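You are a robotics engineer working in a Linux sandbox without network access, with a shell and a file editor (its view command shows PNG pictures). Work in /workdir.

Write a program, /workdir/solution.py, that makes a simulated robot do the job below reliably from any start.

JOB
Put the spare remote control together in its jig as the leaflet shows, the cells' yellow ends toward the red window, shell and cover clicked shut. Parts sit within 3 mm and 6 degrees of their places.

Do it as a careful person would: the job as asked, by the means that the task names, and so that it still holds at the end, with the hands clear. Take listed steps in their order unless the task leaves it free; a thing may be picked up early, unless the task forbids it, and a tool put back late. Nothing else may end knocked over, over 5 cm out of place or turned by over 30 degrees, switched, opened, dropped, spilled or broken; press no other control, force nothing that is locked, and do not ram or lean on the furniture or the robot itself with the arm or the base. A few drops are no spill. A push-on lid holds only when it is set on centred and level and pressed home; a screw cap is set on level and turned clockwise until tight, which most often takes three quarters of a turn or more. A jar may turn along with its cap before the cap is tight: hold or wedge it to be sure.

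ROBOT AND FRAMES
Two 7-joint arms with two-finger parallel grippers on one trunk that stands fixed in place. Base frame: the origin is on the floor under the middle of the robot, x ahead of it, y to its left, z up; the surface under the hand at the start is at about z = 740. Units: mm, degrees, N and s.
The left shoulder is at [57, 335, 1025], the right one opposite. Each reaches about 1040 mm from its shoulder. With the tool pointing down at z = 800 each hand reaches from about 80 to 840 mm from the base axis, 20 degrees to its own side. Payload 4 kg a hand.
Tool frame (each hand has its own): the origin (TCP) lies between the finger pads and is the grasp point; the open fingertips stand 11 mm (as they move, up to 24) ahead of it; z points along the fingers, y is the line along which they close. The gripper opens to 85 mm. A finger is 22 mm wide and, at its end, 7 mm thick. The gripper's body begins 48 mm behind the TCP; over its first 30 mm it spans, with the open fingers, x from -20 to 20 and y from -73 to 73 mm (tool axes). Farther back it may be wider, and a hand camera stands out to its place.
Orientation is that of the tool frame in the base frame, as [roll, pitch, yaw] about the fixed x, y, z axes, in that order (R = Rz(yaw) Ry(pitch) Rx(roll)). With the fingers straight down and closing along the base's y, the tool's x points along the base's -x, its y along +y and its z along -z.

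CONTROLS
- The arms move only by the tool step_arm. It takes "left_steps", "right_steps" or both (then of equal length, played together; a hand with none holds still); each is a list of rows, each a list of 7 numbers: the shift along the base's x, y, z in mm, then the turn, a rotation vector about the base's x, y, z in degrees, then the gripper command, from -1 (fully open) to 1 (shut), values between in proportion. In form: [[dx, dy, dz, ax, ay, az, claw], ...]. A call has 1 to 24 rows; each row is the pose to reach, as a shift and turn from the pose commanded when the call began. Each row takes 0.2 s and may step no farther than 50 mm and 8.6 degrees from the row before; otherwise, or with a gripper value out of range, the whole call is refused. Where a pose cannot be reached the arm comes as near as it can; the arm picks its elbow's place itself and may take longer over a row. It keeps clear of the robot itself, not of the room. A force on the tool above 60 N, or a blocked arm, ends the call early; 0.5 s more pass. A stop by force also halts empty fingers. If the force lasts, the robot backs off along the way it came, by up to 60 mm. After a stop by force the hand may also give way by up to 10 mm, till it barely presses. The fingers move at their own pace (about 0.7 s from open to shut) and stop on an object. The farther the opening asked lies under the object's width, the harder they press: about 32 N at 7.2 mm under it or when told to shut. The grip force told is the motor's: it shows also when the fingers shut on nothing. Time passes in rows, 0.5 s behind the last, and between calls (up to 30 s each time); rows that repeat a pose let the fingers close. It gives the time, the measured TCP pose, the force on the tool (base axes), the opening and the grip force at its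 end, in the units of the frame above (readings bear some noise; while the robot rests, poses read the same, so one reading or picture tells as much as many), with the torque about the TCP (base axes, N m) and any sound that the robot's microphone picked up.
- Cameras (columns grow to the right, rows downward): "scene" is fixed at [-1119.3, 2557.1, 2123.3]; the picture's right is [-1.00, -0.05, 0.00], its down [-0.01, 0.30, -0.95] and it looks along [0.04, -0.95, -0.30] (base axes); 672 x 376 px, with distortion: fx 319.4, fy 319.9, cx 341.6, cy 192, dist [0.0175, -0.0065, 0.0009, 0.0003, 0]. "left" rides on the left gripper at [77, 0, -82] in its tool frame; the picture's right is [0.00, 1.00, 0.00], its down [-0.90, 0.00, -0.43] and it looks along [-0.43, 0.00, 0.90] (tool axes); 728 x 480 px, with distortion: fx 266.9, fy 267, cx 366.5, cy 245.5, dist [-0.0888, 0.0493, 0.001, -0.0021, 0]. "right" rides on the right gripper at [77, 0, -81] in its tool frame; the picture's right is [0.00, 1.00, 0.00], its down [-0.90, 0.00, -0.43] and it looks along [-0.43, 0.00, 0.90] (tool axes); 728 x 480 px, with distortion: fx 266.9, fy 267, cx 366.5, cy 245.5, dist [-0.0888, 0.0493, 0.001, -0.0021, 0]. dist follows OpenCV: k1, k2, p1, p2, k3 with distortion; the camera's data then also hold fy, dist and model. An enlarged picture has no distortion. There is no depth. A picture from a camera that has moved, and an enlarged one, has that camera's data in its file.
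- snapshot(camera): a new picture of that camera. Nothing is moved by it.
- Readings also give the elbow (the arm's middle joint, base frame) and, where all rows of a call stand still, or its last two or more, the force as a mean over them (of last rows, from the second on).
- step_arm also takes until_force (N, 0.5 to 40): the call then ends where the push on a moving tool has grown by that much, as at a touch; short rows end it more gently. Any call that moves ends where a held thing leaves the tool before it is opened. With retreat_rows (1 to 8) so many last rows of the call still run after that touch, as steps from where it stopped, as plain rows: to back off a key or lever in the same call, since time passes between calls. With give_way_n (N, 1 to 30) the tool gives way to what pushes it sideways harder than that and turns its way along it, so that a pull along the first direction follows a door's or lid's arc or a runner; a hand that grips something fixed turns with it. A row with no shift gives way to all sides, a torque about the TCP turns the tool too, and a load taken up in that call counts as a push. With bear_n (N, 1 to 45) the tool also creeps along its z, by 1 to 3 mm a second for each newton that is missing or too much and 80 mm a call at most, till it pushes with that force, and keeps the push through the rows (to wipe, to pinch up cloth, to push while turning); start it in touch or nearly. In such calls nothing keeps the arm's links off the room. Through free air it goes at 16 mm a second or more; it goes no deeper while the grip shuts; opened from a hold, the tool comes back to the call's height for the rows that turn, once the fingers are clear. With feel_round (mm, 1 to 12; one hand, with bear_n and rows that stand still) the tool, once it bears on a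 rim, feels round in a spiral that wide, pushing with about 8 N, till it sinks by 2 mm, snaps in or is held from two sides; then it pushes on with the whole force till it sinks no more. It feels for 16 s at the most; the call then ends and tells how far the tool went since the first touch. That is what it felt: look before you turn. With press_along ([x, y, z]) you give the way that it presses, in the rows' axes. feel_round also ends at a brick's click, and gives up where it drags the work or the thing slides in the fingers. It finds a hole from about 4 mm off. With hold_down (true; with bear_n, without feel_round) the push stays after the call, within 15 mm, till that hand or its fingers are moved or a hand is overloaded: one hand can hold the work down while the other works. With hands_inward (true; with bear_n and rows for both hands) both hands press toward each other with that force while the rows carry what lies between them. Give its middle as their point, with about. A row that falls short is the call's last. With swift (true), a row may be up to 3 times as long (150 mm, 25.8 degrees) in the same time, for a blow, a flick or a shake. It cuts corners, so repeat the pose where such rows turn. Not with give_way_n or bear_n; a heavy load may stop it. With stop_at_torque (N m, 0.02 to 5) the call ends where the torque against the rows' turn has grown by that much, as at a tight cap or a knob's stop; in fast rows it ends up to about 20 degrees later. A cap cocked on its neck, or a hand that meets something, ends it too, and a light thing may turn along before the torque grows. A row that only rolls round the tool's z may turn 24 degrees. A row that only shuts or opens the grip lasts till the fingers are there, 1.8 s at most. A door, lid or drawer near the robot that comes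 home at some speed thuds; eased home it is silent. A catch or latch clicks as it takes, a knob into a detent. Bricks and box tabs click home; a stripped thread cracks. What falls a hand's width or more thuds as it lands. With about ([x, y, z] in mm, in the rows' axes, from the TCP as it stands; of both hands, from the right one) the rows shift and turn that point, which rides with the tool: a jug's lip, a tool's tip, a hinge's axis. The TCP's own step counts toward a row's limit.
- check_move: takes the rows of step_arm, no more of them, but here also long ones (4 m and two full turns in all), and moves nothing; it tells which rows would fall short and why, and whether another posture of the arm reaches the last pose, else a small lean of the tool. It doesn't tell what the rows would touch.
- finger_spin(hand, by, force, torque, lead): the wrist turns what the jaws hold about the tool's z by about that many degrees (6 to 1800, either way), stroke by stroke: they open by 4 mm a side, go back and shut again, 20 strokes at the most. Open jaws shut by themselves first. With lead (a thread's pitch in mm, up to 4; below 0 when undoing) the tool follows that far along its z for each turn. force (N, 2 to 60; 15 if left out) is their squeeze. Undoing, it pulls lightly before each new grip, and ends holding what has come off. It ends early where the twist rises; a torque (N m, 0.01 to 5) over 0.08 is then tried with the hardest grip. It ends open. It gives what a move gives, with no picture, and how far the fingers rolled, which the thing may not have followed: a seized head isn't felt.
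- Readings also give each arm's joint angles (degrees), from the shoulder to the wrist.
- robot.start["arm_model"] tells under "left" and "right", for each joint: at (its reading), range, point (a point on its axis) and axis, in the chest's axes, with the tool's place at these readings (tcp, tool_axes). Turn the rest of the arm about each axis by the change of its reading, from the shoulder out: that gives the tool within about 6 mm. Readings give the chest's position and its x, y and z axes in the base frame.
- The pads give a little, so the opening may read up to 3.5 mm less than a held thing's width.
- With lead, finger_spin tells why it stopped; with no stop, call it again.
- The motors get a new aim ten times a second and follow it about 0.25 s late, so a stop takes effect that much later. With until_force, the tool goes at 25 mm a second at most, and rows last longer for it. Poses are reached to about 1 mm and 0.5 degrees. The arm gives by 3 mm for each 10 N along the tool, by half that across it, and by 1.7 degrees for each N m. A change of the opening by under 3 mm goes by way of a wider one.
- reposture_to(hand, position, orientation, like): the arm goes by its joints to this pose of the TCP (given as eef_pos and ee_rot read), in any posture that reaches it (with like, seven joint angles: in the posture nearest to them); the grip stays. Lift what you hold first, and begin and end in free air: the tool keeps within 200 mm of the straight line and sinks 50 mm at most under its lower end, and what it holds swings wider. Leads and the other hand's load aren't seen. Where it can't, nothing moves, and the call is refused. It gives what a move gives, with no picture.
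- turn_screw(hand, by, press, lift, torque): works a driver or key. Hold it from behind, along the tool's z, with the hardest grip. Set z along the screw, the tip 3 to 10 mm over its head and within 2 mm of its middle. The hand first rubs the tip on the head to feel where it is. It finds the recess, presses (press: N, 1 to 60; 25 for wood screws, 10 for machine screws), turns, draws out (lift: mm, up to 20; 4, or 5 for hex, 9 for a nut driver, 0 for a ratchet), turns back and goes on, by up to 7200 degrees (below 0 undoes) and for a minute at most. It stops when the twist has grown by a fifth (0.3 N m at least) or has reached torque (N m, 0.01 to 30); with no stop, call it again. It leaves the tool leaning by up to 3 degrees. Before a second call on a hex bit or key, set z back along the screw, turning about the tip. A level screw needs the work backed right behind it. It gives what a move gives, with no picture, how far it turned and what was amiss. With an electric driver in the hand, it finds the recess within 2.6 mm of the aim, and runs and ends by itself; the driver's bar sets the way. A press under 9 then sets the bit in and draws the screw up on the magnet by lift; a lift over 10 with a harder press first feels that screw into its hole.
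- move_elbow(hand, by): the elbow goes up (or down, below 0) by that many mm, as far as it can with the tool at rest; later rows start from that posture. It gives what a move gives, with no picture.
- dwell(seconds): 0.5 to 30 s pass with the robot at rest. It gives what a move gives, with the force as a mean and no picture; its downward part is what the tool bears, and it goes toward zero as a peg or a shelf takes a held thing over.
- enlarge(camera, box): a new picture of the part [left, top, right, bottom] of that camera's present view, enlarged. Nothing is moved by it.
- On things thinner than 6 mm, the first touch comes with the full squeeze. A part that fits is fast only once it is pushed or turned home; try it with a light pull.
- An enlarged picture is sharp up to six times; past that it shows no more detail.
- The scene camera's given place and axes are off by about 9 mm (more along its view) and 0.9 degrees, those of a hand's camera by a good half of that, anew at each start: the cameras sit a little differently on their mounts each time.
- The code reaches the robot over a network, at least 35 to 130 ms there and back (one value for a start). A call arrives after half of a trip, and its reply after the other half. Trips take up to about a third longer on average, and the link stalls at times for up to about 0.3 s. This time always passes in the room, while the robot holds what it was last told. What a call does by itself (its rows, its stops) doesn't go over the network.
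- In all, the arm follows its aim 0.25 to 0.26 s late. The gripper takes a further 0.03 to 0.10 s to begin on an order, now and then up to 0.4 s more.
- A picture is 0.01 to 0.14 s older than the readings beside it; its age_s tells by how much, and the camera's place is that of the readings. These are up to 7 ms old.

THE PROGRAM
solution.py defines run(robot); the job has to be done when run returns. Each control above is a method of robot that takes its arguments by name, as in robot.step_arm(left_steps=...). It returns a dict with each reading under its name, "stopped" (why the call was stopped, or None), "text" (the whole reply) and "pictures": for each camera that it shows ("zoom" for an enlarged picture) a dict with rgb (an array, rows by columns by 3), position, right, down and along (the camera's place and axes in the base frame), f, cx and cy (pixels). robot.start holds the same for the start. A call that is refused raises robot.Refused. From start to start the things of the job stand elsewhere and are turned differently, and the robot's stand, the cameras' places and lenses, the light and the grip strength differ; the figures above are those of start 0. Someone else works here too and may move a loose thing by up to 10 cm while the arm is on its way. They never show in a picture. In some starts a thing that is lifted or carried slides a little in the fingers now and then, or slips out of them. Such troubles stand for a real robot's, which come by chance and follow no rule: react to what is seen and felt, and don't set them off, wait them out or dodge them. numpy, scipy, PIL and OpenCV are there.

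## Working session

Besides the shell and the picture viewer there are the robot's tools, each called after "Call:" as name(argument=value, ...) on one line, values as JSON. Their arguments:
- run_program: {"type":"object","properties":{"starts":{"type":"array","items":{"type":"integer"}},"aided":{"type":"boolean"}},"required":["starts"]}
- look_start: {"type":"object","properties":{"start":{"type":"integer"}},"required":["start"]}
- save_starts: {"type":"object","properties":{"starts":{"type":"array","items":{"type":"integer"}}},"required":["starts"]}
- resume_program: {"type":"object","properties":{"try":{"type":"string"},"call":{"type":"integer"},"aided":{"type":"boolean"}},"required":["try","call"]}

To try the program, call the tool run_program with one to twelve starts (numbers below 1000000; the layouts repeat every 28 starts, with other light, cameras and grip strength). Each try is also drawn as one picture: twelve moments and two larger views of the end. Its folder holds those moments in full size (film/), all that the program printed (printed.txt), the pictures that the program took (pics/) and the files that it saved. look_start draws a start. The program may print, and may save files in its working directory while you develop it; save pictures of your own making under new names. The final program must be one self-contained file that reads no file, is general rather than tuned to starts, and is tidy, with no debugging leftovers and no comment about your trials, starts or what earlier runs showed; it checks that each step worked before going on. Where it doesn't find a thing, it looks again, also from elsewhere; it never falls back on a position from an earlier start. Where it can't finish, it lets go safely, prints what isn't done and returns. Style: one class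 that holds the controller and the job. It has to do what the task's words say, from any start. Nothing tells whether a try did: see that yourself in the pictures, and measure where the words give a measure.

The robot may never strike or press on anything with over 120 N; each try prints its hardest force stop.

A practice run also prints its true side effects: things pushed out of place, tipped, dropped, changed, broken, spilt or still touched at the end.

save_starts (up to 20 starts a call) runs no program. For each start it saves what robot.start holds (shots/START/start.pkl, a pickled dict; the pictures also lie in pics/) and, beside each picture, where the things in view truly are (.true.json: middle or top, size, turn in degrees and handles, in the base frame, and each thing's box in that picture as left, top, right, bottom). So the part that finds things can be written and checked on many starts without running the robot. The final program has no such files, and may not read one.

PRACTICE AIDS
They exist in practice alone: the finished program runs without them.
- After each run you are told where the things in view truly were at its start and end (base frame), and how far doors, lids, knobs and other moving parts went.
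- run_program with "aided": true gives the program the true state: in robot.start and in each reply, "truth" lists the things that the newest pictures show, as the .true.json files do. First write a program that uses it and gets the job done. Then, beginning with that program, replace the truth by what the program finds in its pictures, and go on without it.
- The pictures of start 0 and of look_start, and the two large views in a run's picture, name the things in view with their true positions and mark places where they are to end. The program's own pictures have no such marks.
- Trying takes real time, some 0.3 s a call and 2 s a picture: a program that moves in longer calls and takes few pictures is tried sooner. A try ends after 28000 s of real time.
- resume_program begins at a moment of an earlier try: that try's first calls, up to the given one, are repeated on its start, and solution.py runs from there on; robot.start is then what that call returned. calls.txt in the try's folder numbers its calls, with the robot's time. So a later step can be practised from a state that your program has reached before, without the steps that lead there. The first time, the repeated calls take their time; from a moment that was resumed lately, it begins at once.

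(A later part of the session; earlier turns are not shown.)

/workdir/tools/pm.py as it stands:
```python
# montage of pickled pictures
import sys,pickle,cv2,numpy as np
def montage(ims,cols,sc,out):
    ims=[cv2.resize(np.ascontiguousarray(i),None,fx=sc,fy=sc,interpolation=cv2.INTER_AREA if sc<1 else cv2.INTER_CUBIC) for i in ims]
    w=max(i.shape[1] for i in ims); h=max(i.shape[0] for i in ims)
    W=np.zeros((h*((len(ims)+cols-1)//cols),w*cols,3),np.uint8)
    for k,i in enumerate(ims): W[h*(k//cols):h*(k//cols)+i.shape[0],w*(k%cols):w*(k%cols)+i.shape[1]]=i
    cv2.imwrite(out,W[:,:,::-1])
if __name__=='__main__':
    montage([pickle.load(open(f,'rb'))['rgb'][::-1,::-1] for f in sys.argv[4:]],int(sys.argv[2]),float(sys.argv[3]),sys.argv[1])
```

```bash
cd /workdir; cat src/f_plan.py src/g_handle.py; cat src/dev0.py src/dev5.py
```

```text
    # ------------------------------------------------------------------ planning

    def seat(self, name):
        """Where a part belongs, going by where its host was last measured."""
        host = PARTS[name].host
        place = self.things[host]
        height = self.table if host == "jig" else self.seat(host)[2, 3]
        return frame((*place[:2, 3], height), heading(place[:3, 0])) @ PARTS[name].seat

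    def holds(self, grips, slides, best_lean=0):
        """The ways to hold a part, each with a cost: its grip and the tool's pose in the part's frame."""
        holds, leans = [], [lean for lean in range(-65, 66, 5) if abs(abs(lean) - best_lean) <= 40 - best_lean / 2]
        for grip, turn, lean, slide in product(grips, (0, 180), leans, slides):
            pose = frame(yaw=grip.turn + turn) @ DOWN @ frame(pitch=lean)
            tip = self.tip(grip.width)
            pose[:3, 3] = (grip.at + apply(frame(yaw=grip.turn), (slide, 0, 0))
                           - apply(pose, (-7 * np.tanh(5 * pose[2, 0]), 0, tip - 3)))
            pose[2, 3] += grip.at[2] - apply(pose, [(-11, 0, tip), (11, 0, tip)])[:, 2].min()
            cost = ((abs(lean) - best_lean) / 12) ** 2 + abs(slide) / 10 + grip.cost
            holds.append(SimpleNamespace(cost=cost, width=grip.width, pose=pose))
        return holds

    def opening_for(self, name, hand, hold, pose):
        """The widest useful opening with which the hand can come down round a part, if there is one."""
        tool, obstacles = pose @ hold.pose, self.obstacles(hand, name)
        if self.reaches(hand, tool, tool @ frame((0, 0, -35)), raised(tool, 35)):
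            shut = self.clearance(apply(tool, self.hand_points(hold.width)), obstacles)
            for extra in (16, 10, 6) if shut > 0.2 else ():
                body = self.hand_points(hold.width + extra)
                way = np.vstack([apply(tool @ frame((0, 0, -back)), body) for back in (0, 15, 30)])
                if (self.clearance(way, obstacles) > min(1.5, shut - 0.1)
                        and self.clearance(way, [(pose, MODELS[name].boxes)]) > 0.5):
                    return hold.width + extra
        return None

    def plan_move(self, name, start, goals, holds, final=False):
        """The best hand and hold that take a part from one pose to one of the others, if any do."""
        options = []
        for hand, hold in product(HANDS, holds):
            if self.reaches(hand, start @ hold.pose):
                cost = hold.cost + self.strain(hand, start @ hold.pose) / 3
                options += [(cost + self.strain(hand, goal @ hold.pose) + rank / 100, hand, hold, goal)
                            for rank, goal in enumerate(goals) if self.reaches(hand, goal @ hold.pose)]
        openings = {}
        for cost, hand, hold, goal in sorted(options, key=lambda option: option[0]):
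            if (hand, id(hold)) not in openings:
                openings[hand, id(hold)] = self.opening_for(name, hand, hold, start)
            if openings[hand, id(hold)] and self.reaches(hand, raised(goal @ hold.pose, 35)):
                if final or self.opening_for(name, hand, hold, goal):
                    return SimpleNamespace(cost=cost, hand=hand, hold=hold, opening=openings[hand, id(hold)],
                                           goal=goal, final=final)
        return None

    def free_spots(self, name):
        """Bare places on the bench for a part, beginning with those that both hands reach with ease."""
        model, obstacles, spots = MODELS[name], self.obstacles("left", name)[1:], []
        radius = norm((model.high - model.low)[:2]) / 2 + 30
        disc = spread(-radius, radius, -radius, radius, 3, step=10)
        disc = disc[norm(disc, axis=1) < radius + 1]
        for spot in sorted(spread(380, 800, -400, 400, self.table, step=20),
                           key=lambda spot: norm(spot[:2] - (490, self.things["jig"][1, 3] / 2))):
            if all(norm(spot - other) > 110 for other in spots) and self.clearance(spot + disc, obstacles) > 5:
                spots.append(spot)
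                yield spot - model.low[2] * UP
        raise Setback(f"no hand can move the {name} to a free place")

    def plan_stage(self, name, goals, holds, spare, stance=np.eye(4), final=True):
        """A move to one of the goals if a good hold allows that, or else to a spot in between."""
        start = self.things[name]
        direct = self.plan_move(name, start, goals, holds, final)
        if direct and direct.cost < 4.5:
            return direct
        for spot in self.free_spots(name):
            stops = sorted((frame(spot, yaw) @ stance for yaw in range(0, 360, 30)),
                           key=lambda stop: -np.trace(inv(stop) @ start))
            onward = [self.plan_move(name, stop, goals, holds, final) for stop in stops]
            least = min([move.cost for move in onward if move], default=np.inf)
            if direct and direct.cost < least + 2.5:
                return direct
            stops = [stop for stop, move in zip(stops, onward) if move and move.cost < least + 0.3]
            move = self.plan_move(name, start, stops, holds + spare) or direct
            if move:
                return move

    def plan_raising(self, name):
        """To stand a fallen part up, the fingers take it leaning one way and set it down leaning the other."""
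        model = min(FALLEN[name], key=lambda model: tilt_of(self.things[name] @ inv(model.stance)))
        across, lengthwise = [SimpleNamespace(turn=turn, at=0.7 * UP, width=2 * model.high[axis], cost=0)
                              for turn, axis in ((0, 1), (90, 0))]
        holds = self.holds([across], (model.high[0] - 1.5) * np.array([-1, -0.7, 0.7, 1]), 45)
        spare = self.holds([across, lengthwise], (0, -8, 8))
        for hold in holds + spare:
            hold.pose = inv(model.stance) @ hold.pose
        spot = next(self.free_spots(name))
        return self.plan_stage(name, [frame(spot + UP, yaw) for yaw in range(0, 360, 30)], holds, spare,
                               model.stance, final=False)

    def plan(self, name):
        """The next move of a part."""
        part, start = PARTS[name], self.things[name]
        if name in FALLEN and tilt_of(start) > 50:
            return self.plan_raising(name)
        seats = sorted((self.seat(name) @ frame(yaw=turn) for turn in part.turns),
                       key=lambda seat: -np.trace(inv(seat) @ start))
        return self.plan_stage(name, seats, self.holds(part.grips, part.slides), self.holds(part.spare, part.slides))


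    # ------------------------------------------------------------------ handling

    def settle(self, hand, goal, point=None):
        """Lets the arm come to rest at a pose, aiming off as needed. A slight turn brings a point closer still."""
        self.step(hand, [goal] * 3)
        for _ in range(3):
            miss = (goal - self.tool(hand))[:3, 3]
            self.note('miss', miss, self.now[hand + '_joint angles'][3])  #dev
            if abs(miss).max() < 0.75:
                break
            self.step(hand, [frame(np.round(np.clip(miss, -1, 1))) @ self.aim[hand]] * 3)
        for _ in range(0 if point is None else 3):
            lever = self.tool(hand)[:3, :3] @ point
            miss = (apply(goal, point) - apply(self.tool(hand), point)) * (1, 1, 0)
            if abs(miss).max() < 0.25:
                break
            turn = np.degrees(np.cross(lever, miss)) / (lever @ lever) + untwist(self.aim[hand] @ inv(goal))[3:]
            trimmed = twist(np.r_[0, 0, 0, np.clip(turn, -1.5, 1.5)]) @ goal
            trimmed[:3, 3] = self.aim[hand][:3, 3]
            self.step(hand, [trimmed] * 2)

    def lower(self, hand, goal, force, stride=4.0):
        """Moves to a pose, gently. Tells whether a touch ended the move."""
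        return self.glide(hand, goal, stride=stride, until_force=force)

    def lift(self, hand):
        self.glide(hand, self.within_reach(hand, raised(self.aim[hand], 35)), stride=10)

    def pick(self, name, move):
        """Takes a part and lifts it."""
        hand, hold, model, pose = move.hand, move.hold, MODELS[name], self.things[name]
        tool = pose @ hold.pose
        self.use(hand)
        self.set_gap(hand, move.opening, wait=0)
        self.travel(hand, tool @ frame((0, 0, -35)))
        check = self.refit(name, [self.shoot(hand, self.surround(model, pose, 8))], pose, 1.0)
        self.note('hover', name, untwist(inv(pose) @ check.pose), check.quality)  #dev
        if check.quality < 0.3 or abs(apply(check.pose, model.corners) - apply(pose, model.corners)).max() > 3:
            raise Setback(f"the {name} is not where it was")
        self.lower(hand, tool, 6)
        if norm((self.tool(hand) - tool)[:3, 3]) > 2.5:
            raise Setback(f"the fingers met something over the {name}")
        self.settle(hand, tool)
        self.set_gap(hand, hold.width + 2.8)
        self.set_gap(hand, hold.width - PARTS[name].squeeze, wait=5)
        self.note('grip', name, untwist(inv(tool) @ self.tool(hand)), self.gap(hand))  #dev
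        if abs(self.gap(hand) - hold.width) > min(2.5, 0.6 * hold.width):
            self.set_gap(hand, move.opening)
            raise Setback(f"the fingers missed the {name}")
        gripped = twist(untwist(inv(self.tool(hand)) @ tool) * (1, 0, 1, 0, 1, 0)) @ inv(hold.pose)
        self.held = SimpleNamespace(name=name, hand=hand, gripped=gripped, pose=gripped, gap=self.gap(hand),
                                    upward=abs(pose[2, :3]))
        del self.things[name]
        self.lift(hand)
        self.weigh_up()

    def weigh_up(self):
        """Measures how the part sits in the fingers: as high as it was gripped, unless it is seen to have slid."""
        held, model = self.held, MODELS[self.held.name]
        tool, closing, reaches = self.tool(held.hand), abs(held.gripped[1, :3]), (20, 14, 10, 7, 5, 4, 3, 2.5, 2)
        picture = self.shoot(held.hand, self.surround(model, tool @ held.pose, 12))
        self.keep('held_' + held.name, [picture], tool @ held.gripped)  #dev
        doubt = np.r_[1.5 - closing - 1.3 * held.upward * (1 - closing), 0.5 + 2 * closing]
        fast = max((self.fit(model, tool @ held.gripped, [picture], doubt, reaches=reaches[first:])
                    for first in (0, 2)), key=lambda find: find.quality)
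        slid = max((self.fit(model, raised(tool @ held.pose, -sunk), [picture],
                             np.r_[3 - 2.5 * closing, 1 + 4 * closing], reaches=reaches)
                    for sunk in (0, 3, 6)), key=lambda find: find.quality)
        self.note('held', held.name, untwist(inv(tool @ held.gripped) @ fast.pose), fast.quality, untwist(inv(tool @ held.gripped) @ slid.pose), slid.quality, self.gap(held.hand))  #dev
        sank = (fast.pose - slid.pose)[2, 3] > 1.5
        held.pose = inv(tool) @ (slid if slid.quality > fast.quality + (0.02 if sank else 0.15) else fast).pose

    def insert(self, goal):
        """Lowers the held part into its place, feeling for the way in if it meets a rim."""
        held, hand, part, model = self.held, self.held.hand, PARTS[self.held.name], MODELS[self.held.name]
        seat, (way, level) = self.seat(held.name), part.shove

        def tool_at(*offset):
            return seat @ frame(offset) @ inv(seat) @ goal @ inv(held.pose)

        def sinks_to(height):
            above = (self.tool(hand) @ held.pose - goal)[2, 3]
            self.lower(hand, raised(self.aim[hand], (height or -2) - above), 4, stride=1.5)
            self.note('down', held.name, (x, y), height, untwist(inv(seat) @ self.tool(hand) @ held.pose @ inv(goal) @ seat))  #dev
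            return (self.tool(hand) @ held.pose - goal)[2, 3] < height + (1.6 if height else 2.2)

        for nudges in NUDGES:
            self.travel(hand, tool_at(0, 0, part.depth + 12))
            self.weigh_up()
            foot = apply(held.pose, model.low * UP) if norm(model.high - model.low) < 130 else None
            for x, y in nudges:
                start = tool_at(x - 1.5 * way, y, part.depth + 2)
                self.glide(hand, start, stride=5)
                self.settle(hand, start, foot)
                if not way or sinks_to(level):
                    if way:
                        self.lower(hand, frame(3.5 * way * seat[:3, 0]) @ self.aim[hand], 3, stride=0.5)
                    if sinks_to(part.drop):
                        if part.drop and not way:
                            self.settle(hand, tool_at(0, 0, part.drop + 0.5), foot)
                        return self.let_go(goal)
                self.glide(hand, raised(self.aim[hand], (start - self.aim[hand])[2, 3]), stride=5)
        raise Setback(f"the {held.name} does not go into its place")

    def put_down(self, goal):
        """Sets the held part on the bench."""
        self.travel(self.held.hand, raised(goal, 15) @ inv(self.held.pose))
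        self.weigh_up()
        self.glide(self.held.hand, raised(goal, 10) @ inv(self.held.pose), stride=5)
        self.lower(self.held.hand, raised(self.aim[self.held.hand], -13), 3, stride=1.5)
        self.let_go(goal)

    def let_go(self, pose):
        held, self.held = self.held, None
        self.things[held.name] = pose
        self.set_gap(held.hand, held.gap + 6, wait=4)
        self.lift(held.hand)

    def touch(self, spot, forces):
        """Presses on a spot with shut fingers, harder each time. Gives how far above it they first bore."""
        options = []
        for hand, turn, lean in product(HANDS, (0, 180), range(-20, 21, 5)):
            pose = spot @ frame(yaw=turn) @ DOWN @ frame(pitch=lean) @ frame((0, 0, -self.tip(0)))
            if self.reaches(hand, pose, raised(pose, 25)):
                roll = self.posture(hand, pose)[0][6] - self.now[hand + "_joint angles"][6]
                options.append((abs(lean) / 5 + (hand != self.active) + abs(roll) / 200, hand, pose))
        if not options:
            raise Setback("no hand reaches the place to press")
        _, hand, pose = min(options, key=lambda option: option[0])
        self.use(hand)
        self.set_gap(hand, 0, wait=0)
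        self.travel(hand, raised(pose, 25))
        self.lower(hand, raised(pose, -7), forces[0], stride=2)
        tips = apply(self.tool(hand), [(-11, 0, self.tip(0)), (11, 0, self.tip(0))])
        height = tips[:, 2].min() - spot[2, 3]
        for force in forces[1:] if abs(height) < 2.5 else ():
            self.lower(hand, raised(pose, -3 - force / 2), force, stride=2)
        self.glide(hand, raised(pose, 25), stride=10)
        return height


import pickle, time
def dump(name, pics):
    pickle.dump([dict(vars(p), maps={}, image=cv2.imencode('.png',np.clip(p.image+.5,0,255).astype(np.uint8))[1]) for p in pics], open(name+'.pkl','wb'))
NAMES={'remote jig':'jig','rubber keypad':'keypad','green circuit board':'board','red window':'window','spring contact':'spring','battery cell':'first cell','battery cover':'cover'}
def truth(r,d):
    cells=[]
    for t in r.get('truth',[]):
        n=NAMES.get(t['name'],t['name'])
        if 'leaflet' in n: n='leaflet'
        if n=='first cell' and n in d and norm(np.subtract(d[n]['centre'],t['centre']))>8: n='second cell'
        d[n]=t
    return d
def tpose(n,t):
    m=MODELS[n]; return frame(t['centre'],t['yaw'])@frame(-m.middle)
class Tap:
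    def __init__(s,r): s.r=r; s.start=r.start; s.T=truth(r.start,{}); s.Refused=r.Refused; s.f=open('log.txt','w'); s.n=0; s.c=None
    def note(s,*a): print(*a,file=s.f,flush=True)
    def __getattr__(s,n):
        def f(**k):
            o=getattr(s.r,n)(**k); truth(o,s.T); s.n+=1
            h=k.get('hand') or ('left' if 'left_steps' in k else 'right')
            if h+'_elbow' in o:
                r=lambda v,d=0:' '.join(f'{x:.{d}f}' for x in v)
                s.note(s.n,'t%.0f'%o['time_s'],n[:4],h[0],len(k.get(h+'_steps',[])),'P',r(o[h+'_eef_pos'],1),'R',r(o[h+'_ee_rot'],1),'g %.1f'%o[h+'_finger_gap'],'F',r(o[h+'_force']),'J',r(o[h+'_joint angles']),'E',r(o[h+'_elbow']),{a:b for a,b in k.items() if 'steps' not in a and a not in('hand','position','orientation','like')} or '',(o['stopped'] or '')[:70],*[l for l in o['text'].split('\n') if any(w in l.lower() for w in('sound','click','thud','felt','heard','snap','slid'))])
            else: s.note(s.n,n)
            return o
        return f
def fmt(a):
    if isinstance(a,(np.ndarray,list,tuple)): return '['+' '.join(fmt(x) for x in a)+']'
    return '%.2f'%a if isinstance(a,np.float32) else '%.1f'%a if isinstance(a,float) else str(a)[:110]
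def _note(self,*a):
    line=' '.join(map(fmt,a))
    if hasattr(self.robot,'note'):
        self.robot.note('##',line); print(self.robot.n,line,file=open('notes.txt','a'))
def _keep(self,name,pics,*more):
    if hasattr(self.robot,'note'):
        name='%04d_%s'%(self.robot.n,name.replace(' ','_')); dump(name,pics)
        pickle.dump(dict(more=more,things=self.things,mount=self.mount,table=self.table,bench=self.bench,T=self.robot.T,held=self.held,claw=self.claw,active=self.active),open(name+'.st','wb'))
RemoteAssembly.note=_note; RemoteAssembly.keep=_keep
def terr(c,n,pose):
    T=c.robot.T; ks=[k for k in T if k==n or ('cell' in k and 'cell' in n)]
    if not ks: return None
    t=min((T[k] for k in ks),key=lambda t:norm(apply(pose,MODELS[n].middle)-t['centre']))
    return np.r_[apply(pose,MODELS[n].middle)-t['centre'],(heading(pose[:3,0])-t['yaw']+180)%360-180,t['tilt']]
def _terr(c,n,pose):
    e=terr(c,n,pose) if hasattr(c.robot,'T') else None
    return '' if e is None else e
RemoteAssembly.terr=_terr
DROP=0.5
FALLBACK=True
def _leads(c,name):
    if FALLBACK and name in c.robot.T:
        t=c.robot.T[name]
        if 'cell' in name:
            ts=[c.robot.T[k] for k in c.robot.T if 'cell' in k]; o=[p for k,p in c.things.items() if 'cell' in k]
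            t=max(ts,key=lambda t:min([norm(p[:3,3]-t['centre']) for p in o],default=0))
        c.note('TRUTH LEAD',name,t['centre'],t['yaw'],t['tilt']); print('truth lead',name); c.cheat=t
        yield tpose(name,t)
        raise Setback('giving up')
def _finds(c,name,pictures,finds,middle):
    t=getattr(c,'cheat',None); c.cheat=None
    if t is None or (finds and finds[0].colours>.5 and finds[0].quality>.45 and norm(c.terr(name,finds[0].pose)[:3])<2.5): return finds
    m=MODELS[name]; out=[]
    for a in range(0,360,30):
        for dy in (-8,0,8) if t['tilt']<50 else range(0,360,20):
            P=frame(t['centre'])@twist(np.r_[0,0,0,t['tilt']*np.cos(np.radians(a)),t['tilt']*np.sin(np.radians(a)),0])@frame(yaw=t['yaw']+dy)@frame(-m.middle)
            out.append(c.refit(name,pictures,P,2))
    f=max(out,key=lambda f:f.quality); f.colours=1; c.note('TRUTH FIT',f.quality,tilt_of(f.pose),c.terr(name,f.pose)); print('truth fit',name)
    return [f]
def _trouble(c,name,e):
    c.bad=getattr(c,'bad',[])+[name+str(e)]
    if 'giving up' in str(e) or ('slipped' not in str(e) and c.bad.count(c.bad[-1])>2): raise Setback('dev stop')
RemoteAssembly.dev_leads=_leads; RemoteAssembly.dev_finds=_finds; RemoteAssembly.dev_trouble=_trouble
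_step=RemoteAssembly.step
def step(c,hand,poses,**o):
    h=c.held
    if h and not hasattr(h,'doom'):
        h.doom=c.rng.random()<DROP/(1+2*c.drops.count(h.name)); h.at=c.rng.choice([3,15,30,50,80,120,200])
    if h and h.doom and not o:
        seat=c.seat(h.name)
        for k,p in enumerate(poses):
            if norm((p@h.pose-seat)[:2,3])<h.at and len(poses)>1:
                h.doom=False; c.drops.append(h.name); aim=c.aim[hand]; claw=c.claw[hand]
                ps=(list(poses)+[poses[-1]]*3)[:k+2][:19]; ps+=[ps[-1]]*5; j=max(0,min(k,17)-1)
                rows=[[*(q-aim)[:3,3].tolist(),*untwist(q@inv(aim))[3:].tolist(),(1-(h.gap+5)/42.5) if j<=i<j+4 else claw] for i,q in enumerate(ps)]
                c.note('INJECT',h.name,h.at)
                return c.heed(hand,ps[-1],c.robot.step_arm(**{hand+'_steps':rows}))
    return _step(c,hand,poses,**o)
RemoteAssembly.step=step
def run(robot):
    c=RemoteAssembly(Tap(robot)); c.rng=np.random.default_rng(int(abs(robot.start['pictures']['left']['rgb'].sum()))); c.drops=[]
    try: c.assemble()
    finally: print('t',c.now['time_s'],'clicks',c.clicks,'injected',c.drops)
```

```bash
cd /workdir; cat src/h_job.py; cat tools/mk.sh tools/ed.py tools/lg.sh; cat tmp/bm.py tmp/dr.py tmp/b.py tmp/sv.py
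```

```text
    # ------------------------------------------------------------------ the job

    def scan(self, yaw):
        """Pictures of the whole bench."""
        return (self.sweep("left", 650, (560, 350, 140), yaw)
                + self.sweep("right", 650, (-460, -280, -100, 60), yaw))

    def find_fixtures(self):
        """Finds the jig and the leaflet behind it. Gives the pictures that were taken."""
        pictures = []
        for yaw in (-90, 90):
            pictures += self.scan(yaw)
            jigs = self.search("jig", pictures, {})
            if jigs and jigs[0].colours > 0.4:
                self.things["jig"] = jigs[0].pose
                for find in self.search("leaflet", pictures, self.things, jigs[0].pose[:3, 3], 300)[:1]:
                    self.things["leaflet"] = find.pose
                    return pictures
        raise Setback("the jig and its leaflet are not to be seen")

    def find_the_rest(self, pictures):
        """Notes roughly where the parts and the mats lie."""
        self.things = {name: self.things[name] for name in ("jig", "leaflet")}
        for name in list(MODELS)[2:]:
            shell = self.things.get("front shell") if name == "keypad mat" else None
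            finds = self.search(name, pictures, self.things, *(() if shell is None else (shell[:3, 3], 100)),
                                count=8 if name == "spring" else 3)
            if finds:
                turned = shell is not None and apply(inv(finds[0].pose), shell[:3, 3])[1] > 0
                self.things[name] = finds[0].pose @ frame(yaw=180 * turned)
                self.note('found', name, finds[0].colours, finds[0].quality, self.terr(name, self.things[name]))  #dev

    def survey(self):
        """Finds everything, calibrates the cameras on the jig, and checks the bench's height by touch."""
        self.note_bench(self.shoot("right"))
        for hand in ("right", "left"):
            self.repose(hand, self.rest_pose(hand))
        overview = self.find_fixtures()
        self.keep('survey', overview)  #dev
        jig_pictures = {hand: self.calibrate(hand) for hand in ("right", "left")}
        for _ in range(2):
            for hand, pictures in jig_pictures.items():
                self.keep('jig_' + hand, pictures)  #dev
                self.things["jig"] = self.solve_mount(hand, pictures, self.things["jig"]).pose
                self.note('cal', hand, self.terr('jig', self.things['jig']))  #dev
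            self.find_the_rest(overview)
            error = self.touch(frame(next(self.free_spots("cover")), -90), [3]) if self.table == TABLE_HEIGHT else 0
            self.note('table', error)  #dev
            if abs(error) < 1.2:
                break
            self.table += error
            self.things = {name: raised(pose, error) for name, pose in self.things.items()}

    def leads(self, name, dropped):
        """Places at which a part may lie: where it was last, then what ever wider views suggest."""
        last = self.things.pop(name, None)
        if last is not None:
            yield last
            pictures = self.close_ups(name, last, distance=280, margin=130)
            self.keep('round_' + name, pictures, last)  #dev
            middle = apply(last, MODELS[name].middle)
            finds = self.search(name, pictures, self.things, middle, 170, 5, dropped)
            yield from (find.pose for find in finds[:3])
        yield from self.dev_leads(name)  #dev
        for yaw in (90, -90):
            pictures = self.scan(yaw)
            self.keep('scan_' + name, pictures)  #dev
            finds = self.search(name, pictures, self.things, count=8, dropped=dropped)
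            yield from (find.pose for find in finds[:4])

    def locate(self, name, dropped):
        """Measures closely how a loose part lies."""
        model = MODELS[name]
        for pose in self.leads(name, dropped):
            for _ in range(2):
                pictures, middle = self.close_ups(name, pose, margin=16 + 14 * dropped), apply(pose, model.middle)
                self.keep('close_' + name, pictures, pose)  #dev
                finds = self.search(name, pictures, self.things, middle, 25 + 15 * dropped, 3, dropped)
                self.note('seen', name, *[(f.colours, f.quality, tilt_of(f.pose), self.terr(name, f.pose)) for f in finds[:1]])  #dev
                finds = self.dev_finds(name, pictures, finds, middle)  #dev
                if not finds or finds[0].colours < 0.5 or finds[0].quality < 0.45:
                    break
                pose = finds[0].pose
                if norm(apply(pose, model.middle) - middle) < 14:
                    hover = self.height_over_support(name, pose)
                    self.things[name] = raised(pose, -hover if abs(hover) < 1.6 and tilt_of(pose) % 90 < 2.5 else 0)
                    return
        raise Setback(f"the {name} is not to be seen")

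    def near_seat(self, name, pose, distance, angle):
        """Whether a pose is within so many mm and degrees of a part's place."""
        misses = [untwist(inv(self.seat(name) @ frame(yaw=turn)) @ pose) for turn in PARTS[name].turns]
        return any(norm(miss[:3] * (1, 1, 0.5 if PARTS[name].presses else 1)) < distance
                   and norm(miss[3 + MODELS[name].round:]) < angle for miss in misses)

    def feels_seated(self, name, forces):
        """Presses on a part, and tells whether it is down at its proper height."""
        for point in PARTS[name].presses:
            height = self.touch(self.seat(name) @ frame(point, PARTS[name].grips[0].turn), forces)
            self.note('press', name, forces, height, self.clicks)  #dev
            if not -2.2 < height < 1.0:
                return False
        return True

    def looks_seated(self, name):
        """Looks at a part that should be in its place, and notes where exactly it is."""
        seat = self.seat(name)
        pictures = self.close_ups(name, seat, count=2)
        self.keep('set_' + name, pictures, seat)  #dev
        find = self.refit(name, pictures, seat, (2, 2, 0.02 if PARTS[name].presses else 2, 2, 2, 2))
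        self.note('set', name, untwist(inv(seat) @ find.pose), find.quality, 'truth', self.terr(name, seat))  #dev
        if find.quality < 0.45 or not self.near_seat(name, find.pose, 2.8, 5):
            return False
        self.things[name] = find.pose
        return True

    def confirm(self, name):
        """Presses a part home and checks it. Parts whose click has not been heard to hold are pressed again."""
        if not self.feels_seated(name, [8]):
            return False
        clicking = [other for other in self.fitted + [name] if PARTS[other].clicks]
        for other in [name] if name == "cover" else clicking[::-1]:
            if PARTS[name].clicks and self.clicks < len(clicking):
                self.feels_seated(other, [3, PARTS[other].force])
        return self.looks_seated(name)

    def recover(self):
        """After a setback: sets down whatever is still held, and draws the hand up."""
        hand = self.active
        self.step(hand, [self.aim[hand]] * 2)
        if self.tool(hand)[2, 3] < self.table + 80:
            self.lift(hand)
        if self.held:
            pose = self.tool(hand) @ self.held.pose
            self.put_down(frame(next(self.free_spots(self.held.name)), heading(pose[:3, 0])))

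    def advance(self, name, dropped):
        """Moves a part one stage nearer to its place. Tells whether it then sits there."""
        self.locate(name, dropped)
        if self.near_seat(name, self.things[name], 2.5, 4) and self.confirm(name):
            return True
        move = self.plan(name)
        self.note('plan', name, move.hand, 180 - tilt_of(move.hold.pose), move.hold.width, move.opening, move.final, move.cost)  #dev
        self.pick(name, move)
        if not move.final:
            self.put_down(move.goal)
            return False
        self.insert(move.goal)
        if not self.confirm(name):
            raise Setback("it does not sit right")
        return True

    def fit_part(self, name):
        """Brings a part to its place, beginning anew after each setback."""
        upset = False
        for attempt in range(14):
            try:
                if upset:
                    self.recover()
                upset = False
                if self.advance(name, dropped=attempt > 0):
                    return self.fitted.append(name)
            except (Setback, self.robot.Refused) as trouble:
                print(f"Setback with the {name}: {trouble}")
                self.note('SETBACK', name, trouble)  #dev
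                self.dev_trouble(name, trouble)  #dev
                upset = True
        raise Setback(f"the {name} could not be fitted")

    def withdraw(self):
        """Leaves nothing in the fingers and takes the hand clear."""
        for _ in range(3):
            try:
                self.recover()
                return self.park(self.active)
            except (Setback, self.robot.Refused) as trouble:
                print(f"Setback on the way back: {trouble}")

    def assemble(self):
        try:
            self.survey()
            for name in PARTS:
                self.fit_part(name)
        except (Setback, self.robot.Refused) as trouble:
            print(f"Stopped: {trouble}")
        self.withdraw()
        missing = [name for name in PARTS if name not in self.fitted]
        if missing:
            print("Not fitted:", ", ".join(missing))
        elif self.clicks < sum(part.clicks for part in PARTS.values()):
            print("All parts are in their places, but not every click was heard to hold.")
        else:
            print("The remote control is assembled.")


def run(robot):
    RemoteAssembly(robot).assemble()
#!/bin/bash
cd /workdir; cat src/[a-h]_*.py "$@" > solution.py; python3 -m py_compile solution.py
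def sub(f,*pairs):
    p='/workdir/src/'+f; s=open(p).read()
    for a,b in zip(pairs[::2],pairs[1::2]):
        assert s.count(a)==1,(f,s.count(a),a)
        s=s.replace(a,b)
    open(p,'w').write(s)
def cut(f,start,end,new):
    p='/workdir/src/'+f; s=open(p).read()
    assert s.count(start)==1,(f,start); i=s.index(start); j=s.index(end,i+1) if end else len(s)
    open(p,'w').write(s[:i]+new+s[j:])
#!/bin/bash
# lg.sh run_start from to : log lines between two call numbers
awk -v a=$2 -v b=$3 '$1 ~ /^[0-9]+$/ {n=$1} n>=a && n<=b' runs/$1/log.txt | sed -E 's/stopped in row ([0-9]+) \([a-z]+ hand\): the force.*as mu[c]?/T\1/; s/ E [-0-9]+ [-0-9]+ [-0-9]+//; s/.until_force.: //' | grep -v enlarge | cut -c1-190
# benchmark of search on saved sets: bm.py [name filter] [kinds] [runs glob]
exec(open('tmp/dr.py').read().split("if __name__")[0])
cv2.setNumThreads(1)
def terr2(c,name,pose):
    e=terr(c,name,pose)
    if e is None: return None
    tt=e[4]; 
    if 'cell' in name: ok=norm(e[:3])<5 and abs(e[3])<12
    elif tt>50: ok=norm(e[:3])<4.5 and abs(tilt_of(pose)-tt)<12
    else:
        dy=(e[3]+90)%180-90 if name in('window','cover') else e[3]
        ok=norm(e[:3])<4 and abs(dy)<6 and abs(tilt_of(pose)-tt)<7
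    return ok,e
def one(f):
    c,P=state(f); kind,name=f.split('/')[-1].split('_',1)[1].split('_',1); name=name.replace('_',' ')
    c.things.pop(name,None)
    if name not in c.robot.T: return None
    mid=apply(c.more[0],MODELS[name].middle) if c.more else np.zeros(3)
    first=sorted(glob.glob(f.rsplit('/',1)[0]+'/*_close_'+name.replace(' ','_')+'.pkl'))[0][:-4]==f
    rad,cnt={'close':(25 if first else 40,3),'round':(170,5),'scan':(np.inf,8)}[kind]
    ts=[t for k,t in c.robot.T.items() if k==name or ('cell' in k and 'cell' in name)]
    d=min(norm((t['centre']-mid)[:2]) for t in ts) if kind!='scan' else 0
    t0=time.time(); r=c.search(name,P,c.things,mid,rad,cnt,not first); t0=time.time()-t0
    R=[(x,*terr2(c,name,x.pose)) for x in r]
    true=[x for x,ok,e in R if ok]; false=[(x,e) for x,ok,e in R if not ok]
    s=lambda x:'%.2f(%.2f/%.2f)'%(x.score,x.colours,x.quality)
    inside=d<rad
    status='ok  ' if R and R[0][1] else 'RANK' if true else 'MISS' if inside else 'out '
    return dict(status=status,name=name,kind=kind,true=true[0].score if true else None,false=false[0][0].score if false else None,
      tq=(true[0].colours,true[0].quality) if true else None,
      line=f"{status} {f[5:]:38s} d{d:4.0f} tilt{c.robot.T[name]['tilt']:3.0f} {t0:3.0f}s T {s(true[0]) if true else '-':16s} F {s(false[0][0])+' '+fmt(false[0][1][:4].round())+' t%.0f'%tilt_of(false[0][0].pose) if false else '-'}")
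from multiprocessing import Pool
if __name__=='__main__':
    a=sys.argv[1:]+['*','close,round','0[2-9]?','bad'][len(sys.argv)-1:]
    fs=[f[:-4] for n in a[0].split(',') for k in a[1].split(',') for f in sorted(glob.glob(f'runs/{a[2]}_start*/*_{k}_*{n}.pkl')) if os.path.exists(f[:-4]+'.st')]
    fs=[f for f in fs if not(f.startswith('runs/020') and 'scan' in f and int(f.split('/')[2][:4])%100>65)]
    out=[]
    with Pool(2) as p:
        for o in p.imap(one,fs):
            if o:
                out.append(o)
                if a[3]=='all' or o['status'] in('RANK','MISS') or (o['true'] and o['false'] and o['true']-o['false']<.05) or (o['status']=='out ' and (o['false'] or 0)>.6 and o['kind']=='close'): print(o['line'],flush=True)
    for n in dict.fromkeys(o['name'] for o in out):
        O=[o for o in out if o['name']==n]; T=sorted(o['true'] for o in O if o['true'] and o['kind']=='close'); F=sorted(o['false'] for o in O if o['false'] and not o['true'] and o['kind']=='close')
        print(n,{k:sum(o['status']==k for o in O) for k in('ok  ','RANK','MISS','out ')},'true min',np.round(T[:4],2),'false max',np.round(F[-4:],2))
exec(open('tools/dev.py').read())
def state(f):
    """f: runs/NNN_startS/NNNN_tag"""
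    st=load(f+'.st'); s=int(f.split('_start')[1].split('/')[0]); c=offline(s)
    for k in ('things','mount','table','bench','held','claw','active'): setattr(c,k,st[k])
    c.robot.T=st['T']; c.more=st['more']
    return c,pics_of(f+'.pkl')
if __name__=='__main__':
  for f in sys.argv[1:]:
    f='runs/'+f; c,P=state(f); tag=f.split('/')[-1].split('_',1)[1]; kind,name=tag.split('_',1); name=name.replace('_',' ')
    t0=time.time(); mid=apply(c.more[0],MODELS[name].middle) if c.more else np.zeros(3)
    r=c.search(name,P,c.things,mid,*{'close':(40,3),'round':(170,5),'scan':(np.inf,8)}[kind],True)
    print(f,'%.0fs'%(time.time()-t0),'truth tilt',c.robot.T.get(name,{}).get('tilt'))
    for x in r[:4]: print('   ',fmt([x.colours*100,x.quality*100,tilt_of(x.pose),c.terr(name,x.pose)]))
    if r:
        m=MODELS[name]; ims=[draw(c,m,r[0].pose,p) for p in P[:3]]
        cv2.imwrite('tmp/a.png',cv2.resize(np.hstack(ims),None,fx=.7,fy=.7,interpolation=cv2.INTER_AREA)[...,::-1])
exec(open('tmp/dr.py').read().split("if __name__")[0])
rows=[]
for f in sys.argv[1:]:
    c,P=state('runs/'+f); t=c.robot.T['spring']; row=[]
    pose=tpose('spring',t)@frame((-1,0,0))
    for p in P:
        u=c.project(p,np.array(t['centre'],float)); h=int(24/c.pixel_size(p))
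        M=np.float32([[125/(2*h),0,62-u[0]*125/(2*h)],[0,125/(2*h),62-u[1]*125/(2*h)]])
        w=lambda im:cv2.warpAffine(cv2.GaussianBlur(im,(0,0),.5),M,(125,125))
        im=(255*np.clip(p.image/np.percentile(p.image,99.5),0,1)**.6).astype(np.uint8)
        row+=[w(im)]+[w(np.dstack([np.uint8(255*c.colour(p,n))]*3)) for n in sys.argv[0:0]+['brass','steel','pale']]
    rows.append(np.hstack(row))
cv2.imwrite('tmp/a.png',np.vstack(rows)[...,::-1])
exec(open('tools/dev.py').read())
import time
from multiprocessing import Pool
cv2.setNumThreads(1)
def err(n,pose,T):
    best=None
    for k in ([n] if 'cell' not in n else ['first cell','second cell']):
        if k not in T: return None
        t=T[k]; m=MODELS[n]
        d=apply(pose,m.middle)-t['centre']; dy=(heading(pose[:3,0])-t['yaw']+180)%360-180
        if n in('window','cover'): dy=(dy+90)%180-90
        if n=='leaflet': d=d*[1,1,0]
        e=np.r_[d,dy,tilt_of(pose)-t['tilt']]
        if best is None or norm(e[:3])<norm(best[:3]): best=e
    return best
def one(a):
    run,s=a; t0=time.time()
    c=setup(s,run); P=c.pics('survey'); T=load(c.D+'truth.pkl')
    for p in P: c.note_bench(p)
    found={'jig':c.jig['left']}; o=f'{s:2d} {np.array(c.bench)-found["jig"][1,3]}'; bad=''
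    for n in list(MODELS)[1:]:
        r=c.search(n,P,found,*( (found['jig'][:3,3],300) if n=='leaflet' else (found['front shell'][:3,3],100) if n=='keypad mat' else ()))
        if not r: bad+=f'\n    {n} none'; continue
        if n=='keypad mat': r[0].pose=min((r[0].pose@frame(yaw=t) for t in (0,180)),key=lambda p:apply(inv(p),found['front shell'][:3,3])[1])
        found[n]=r[0].pose; e=err(n,r[0].pose,T)
        if n=='spring': o+=f' {r[0].colours:.2f}/{r[0].quality:.2f}'
        if e is not None and (norm(e[:3])>(8 if n!='leaflet' else 12) or abs(e[3])>5): bad+=f'\n    {n} {e} '+' '.join(f'{x.colours:.2f}/{x.quality:.2f}:{norm(err(n,x.pose,T)[:2]):.0f}' for x in r)
    pickle.dump(found,open(c.D+'found.pkl','wb'))
    return o+' %.0fs'%(time.time()-t0)+bad
if __name__=='__main__':
    with Pool(2) as p:
        for o in p.imap(one,ALL): print(o,flush=True)
```

```bash
cd /workdir; export OMP_NUM_THREADS=1; cat tools/dev.py; ls runs/0*/ -d | tr '\n' ' '; ls runs/*/*_spring.pkl | wc -l; python3 tmp/b.py 020_start28/0292_close_spring 025_start42/0586_close_spring 025_start40/0407_set_spring
```

```text
"""offline helpers that use the final-style sources"""
import sys,glob,pickle,json,os
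sys.path.insert(0,'/workdir/tools')
from pm import montage
for f in sorted(glob.glob('/workdir/src/[a-h]_*.py')): pass
_src=''.join(open(f).read() for f in sorted(glob.glob('/workdir/src/[a-h]_*.py')))
open('/workdir/tmp/_all.py','w').write(_src)
exec(compile(_src,'/workdir/tmp/_all.py','exec'))
np.set_printoptions(precision=2,suppress=True,linewidth=200)
def load(f): return pickle.load(open(f,'rb'))
def pics_of(f): return [SimpleNamespace(**dict(d,maps={},image=(d['image'] if d['image'].ndim==3 else cv2.imdecode(d['image'],1)).astype(np.float32))) for d in load(f)]
def truths(s):
    th={}
    for c in ('scene','left','right'):
        for t in json.load(open(f'/workdir/shots/{s%28}/pics/000_{c}.true.json'))['things']:
            th[(t['name'],tuple(t['centre']))]=t
    return [t for k,t in sorted(th.items())]
def offline(s):
    return RemoteAssembly(SimpleNamespace(start=load(f'/workdir/shots/{s%28}/start.pkl')))
def ortho(p,C,x0,x1,y0,y1,z,s=1):
    X,Y=np.meshgrid(np.arange(x1,x0,-1/s),np.arange(y1,y0,-1/s),indexing='ij')
    L=apply(inv(C),np.stack([X,Y,X*0+z],-1))
    uv=(L[...,:2]/np.maximum(L[...,2:],1)*p.f+p.centre).astype(np.float32)
    return cv2.remap(p.image,uv,None,cv2.INTER_LINEAR)

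exec(open('/workdir/src/dev0.py').read())
def show(T): return f"{T[:3,3]} ypr {Rotation.from_matrix(T[:3,:3]).as_euler('ZYX',degrees=True)}"
def setup(s,run='011',cal=True):
    D=f'/workdir/runs/{run}_start{s}/'; c=offline(s); c.mount=load(D+'mount.pkl'); c.D=D
    for h in HANDS: c.balance[h]=c.white_balance(cv2.imread(D+f'pics/000_{h}.png')[...,::-1])
    if cal: c.mount,c.jig=load(D+'cal.pkl')
    def pics(n):
        if not os.path.exists(D+n+'.pkl'): return []
        P=pics_of(D+n+'.pkl')
        if run=='011':
            for p in P: p.image=p.image*c.balance[p.hand]
        return P
    c.pics=pics
    return c
def draw(c,m,T,p,gamma=.6,covers=()):
    im=(255*np.clip(p.image/np.percentile(p.image,99.5),0,1)**gamma).astype(np.uint8).copy()
    for u in c.edges_in_view(m,T,p,c.camera(p),covers)[1]: cv2.circle(im,(int(u[0]*16),int(u[1]*16)),16,(255,0,255),-1,cv2.LINE_AA,4)
    return im
S11=(0,3,4,5,9,12,16,20,21,22,26,27)
ALL=[('011',s) for s in (0,3,5,9,20,21,22,26,27)]+[('012',s) for s in (1,4,10,12,16,19,23)]
def rect(c,p,T,xr,yr,z,s,gamma=0.6,grid=10,axes=(0,1,2),flatten=False):
    xs=np.arange(xr[0],xr[1],1/s); ys=np.arange(yr[1],yr[0],-1/s)
    X,Y=np.meshgrid(xs,ys); P=np.zeros(X.shape+(3,)); P[...,axes[0]]=X; P[...,axes[1]]=Y; P[...,axes[2]]=z
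    im=cv2.remap(p.image.astype(np.float32),c.project(p,apply(T,P)).astype(np.float32),None,cv2.INTER_CUBIC)
    if flatten: im=im/(cv2.GaussianBlur(im.mean(2),(0,0),8*s)[...,None]+5)
    im=(255*np.clip(im/np.percentile(im,99),0,1)**gamma).astype(np.uint8)
    for x in range(int(np.ceil(xr[0])),int(xr[1])+1):
        u=min(int(round((x-xr[0])*s)),im.shape[1]-1)
        if x%grid==0: cv2.putText(im,str(x),(u-8,22),0,0.35,(255,255,0)); im[::6,u]=(255,255,0)
        if s>=6: im[:8 if x%5==0 else 4,u]=(255,0,0)
    for y in range(int(np.ceil(yr[0])),int(yr[1])+1):
        v=min(int(round((yr[1]-y)*s)),im.shape[0]-1)
        if y%grid==0: cv2.putText(im,str(y),(10,v+4),0,0.35,(255,255,0)); im[v,::6]=(255,255,0)
        if s>=6: im[v,:8 if y%5==0 else 4]=(255,0,0)
    return im
def report(m,cases,R=4,minlen=4):
    """cases: (c,T,pics); per-line offsets"""
    rows={}
    ids=np.concatenate([[i]*max(1,int(norm(np.subtract(b,a))/2.5)) for i,(a,b) in enumerate(m.lines)])
    for c,T,pics in cases:
        for p in pics:
            C=c.camera(p); X,uv,t=c.edges_in_view(m,T,p,C,())
            if len(X)==0: continue
            F=c.facing(m,T,C[:3,3]); idx=norm(apply(inv(F),X)[:,None]-m.points,axis=2).argmin(1)
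            n,q,w=c.find_edges(p,uv,t,R); off=((q-uv)*n).sum(1)
            J=np.stack([((c.project(p,apply(T,X+F[:3,:3]@e*.01))-uv)*n).sum(1)/.01 for e in np.eye(3)],1)
            for a,b,o,d in zip(ids[idx],J,off,w): rows.setdefault(a,[]).append(np.r_[b,o,d])
    for a in sorted(rows):
        l=np.array(m.lines[a],float)
        if norm(l[1]-l[0])<minlen: continue
        A=np.array(rows[a]); J,o,w0=A[:,:3],A[:,3],A[:,4]; d=np.zeros(3)
        for k in range(8):
            w=w0/(1+((o-J@d)/(1 if k>1 else 3))**2); d=np.linalg.solve((J.T*w)@J+np.eye(3)*3,(J.T*w)@o)
        print('  ',' '.join(f'{u:g}' if u==v else f'{u:g}..{v:g}' for u,v in l.T.round(1)),'->',d.round(1),'n',len(o),'w %.1f'%w.mean())
runs/003_start0/ runs/004_start0/ runs/005_start0/ runs/006_start1/ runs/007_start1/ runs/007_start6/ runs/008_start1/ runs/009_start1/ runs/010_start12/ runs/010_start2/ runs/010_start3/ runs/010_start4/ runs/010_start5/ runs/010_start8/ runs/011_start0/ runs/011_start12/ runs/011_start16/ runs/011_start20/ runs/011_start21/ runs/011_start22/ runs/011_start26/ runs/011_start27/ runs/011_start3/ runs/011_start4/ runs/011_start5/ runs/011_start9/ runs/012_start1/ runs/012_start10/ runs/012_start12/ runs/012_start15/ runs/012_start16/ runs/012_start19/ runs/012_start23/ runs/012_start4/ runs/013_start15/ runs/014_start2/ runs/015_start1/ runs/015_start13/ runs/015_start24/ runs/015_start9/ runs/016_start1/ runs/017_start1/ runs/017_start13/ runs/017_start9/ runs/018_start1/ runs/019_start1/ runs/019_start13/ runs/019_start24/ runs/019_start9/ runs/020_start28/ runs/020_start30/ runs/020_start31/ runs/020_start32/ runs/020_start33/ runs/020_start34/ runs/021_start33/ runs/022_start33/ runs/023_start28/ runs/024_start28/ runs/025_start35/ runs/025_start36/ runs/025_start37/ runs/025_start38/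 runs/025_start39/ runs/025_start40/ runs/025_start41/ runs/025_start42/ runs/026_start36/ runs/027_start40/ 90Traceback (most recent call last):
  File "/workdir/tmp/b.py", line 13, in <module>
    cv2.imwrite('tmp/a.png',np.vstack(rows)[...,::-1])
                            ~~~~~~~~~^^^^^^
    return _nx.concatenate(arrs, 0, dtype=dtype, casting=casting)
           ~~~~~~~~~~~~~~~^^^^^^^^^^^^^^^^^^^^^^^^^^^^^^^^^^^^^^^
ValueError: all the input array dimensions except for the concatenation axis must match exactly, but along dimension 1, the array at index 0 has size 1500 and the array at index 2 has size 1000
```

View /workdir/tmp/a.png

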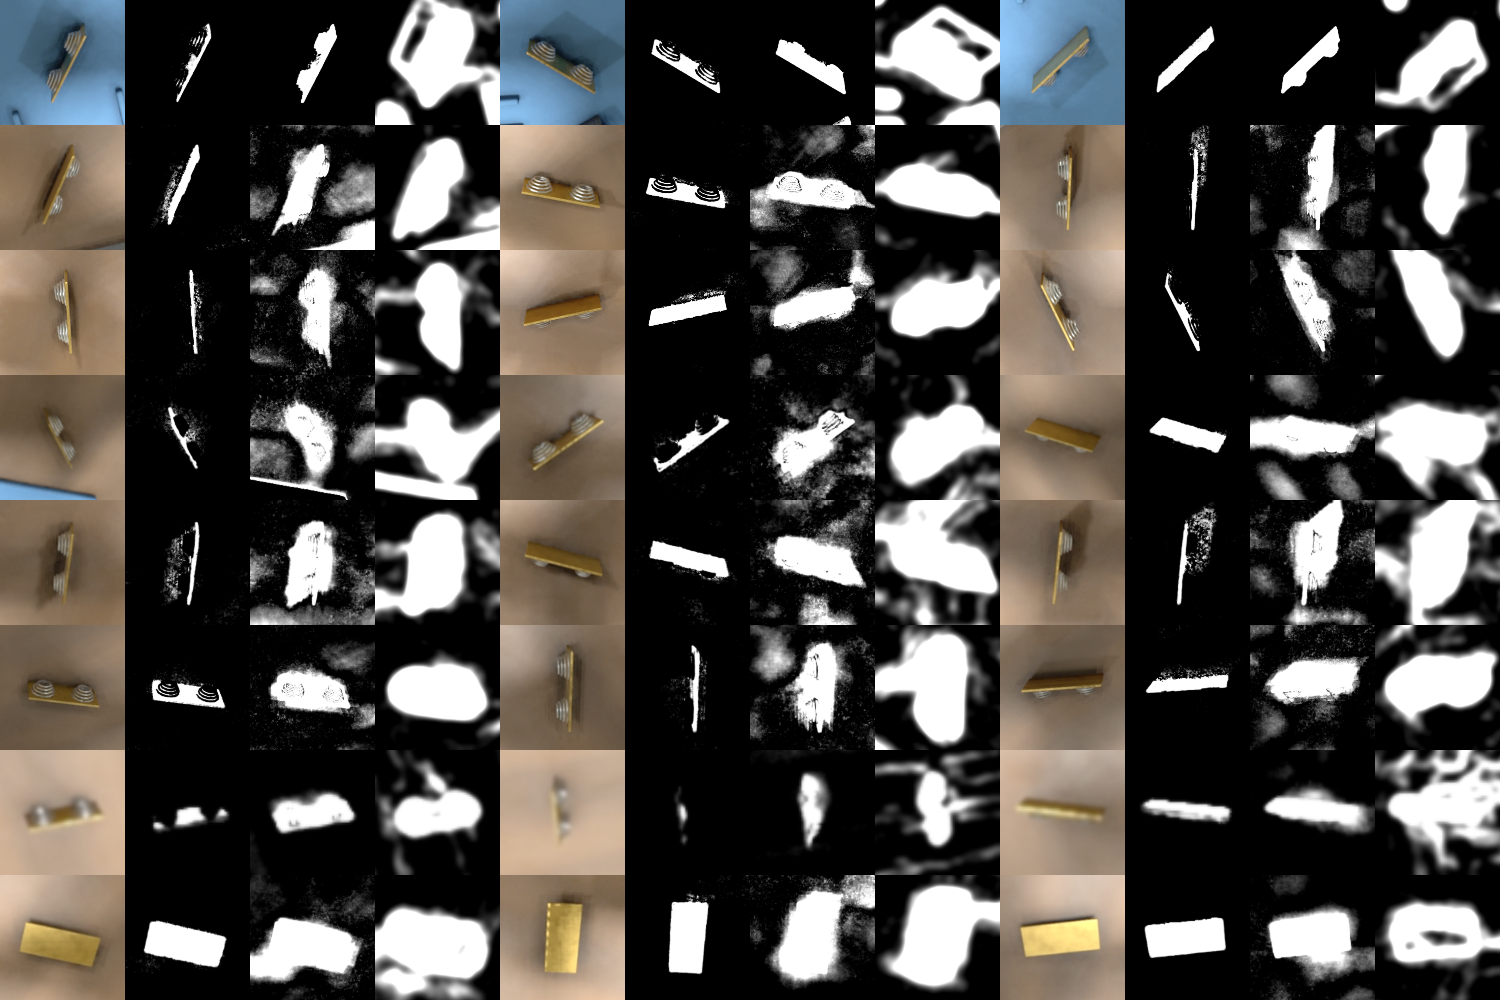

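```bash
cd /workdir; export OMP_NUM_THREADS=1; sed -i 's/    rows.append(np.hstack(row))/    r=np.hstack(row); rows.append(np.pad(r,((0,0),(0,1500-r.shape[1]),(0,0))))/' tmp/b.py; ls runs/*/*_spring.pkl | sed 's/runs.//; s/_spring.pkl//' | tr '\n' ' '; python3 tmp/b.py 020_start28/0292_close_spring 025_start42/0586_close_spring 025_start40/0407_set_spring $(ls runs/020_start3[0-2]/*_close_spring.pkl | sed 's/runs.//; s/.pkl//' | head -5)
```

```text
015_start1/0297_close 015_start1/0311_held 015_start1/0313_held 015_start1/0327_set 019_start1/0192_close 019_start1/0200_held 019_start1/0202_held 019_start1/0215_set 019_start13/0195_close 019_start13/0203_held 019_start13/0207_held 019_start13/0221_set 019_start24/0211_close 019_start24/0218_held 019_start24/0220_held 019_start24/0234_set 020_start28/0292_close 020_start28/0300_held 020_start28/0302_held 020_start28/0314_close 020_start28/0325_held 020_start28/0328_held 020_start28/0342_set 020_start30/0314_close 020_start30/0321_held 020_start30/0325_held 020_start30/0340_set 020_start32/0337_close 020_start32/0344_held 020_start32/0348_held 020_start32/0363_set 025_start37/0498_close 025_start37/0507_held 025_start37/0521_close 025_start37/0530_round 025_start37/0540_close 025_start37/0549_close 025_start37/0558_close 025_start37/0567_close 025_start37/0576_close 025_start38/0312_close 025_start38/0323_close 025_start38/0333_round 025_start38/0342_close 025_start38/0352_close 025_start38/0361_close 025_start38/0370_close 025_start38/0382_held 025_start38/0386_held 025_start38/0399_close 025_start38/0408_held 025_start38/0411_held 025_start38/0427_set 025_start40/0374_close 025_start40/0388_held 025_start40/0392_held 025_start40/0407_set 025_start41/0327_close 025_start41/0336_round 025_start41/0345_close 025_start41/0354_close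 025_start41/0363_close 025_start41/0372_close 025_start41/0381_held 025_start41/0393_close 025_start41/0402_close 025_start41/0411_round 025_start41/0422_close 025_start41/0431_close 025_start41/0440_close 025_start41/0455_close 025_start41/0464_round 025_start41/0473_close 025_start41/0482_close 025_start41/0490_close 025_start41/0499_close 025_start41/0507_close 025_start41/0519_held 025_start41/0521_held 025_start41/0534_set 025_start42/0520_close 025_start42/0530_round 025_start42/0541_close 025_start42/0549_close 025_start42/0557_close 025_start42/0568_close 025_start42/0586_close 025_start42/0596_held 025_start42/0602_held 025_start42/0617_set 
```

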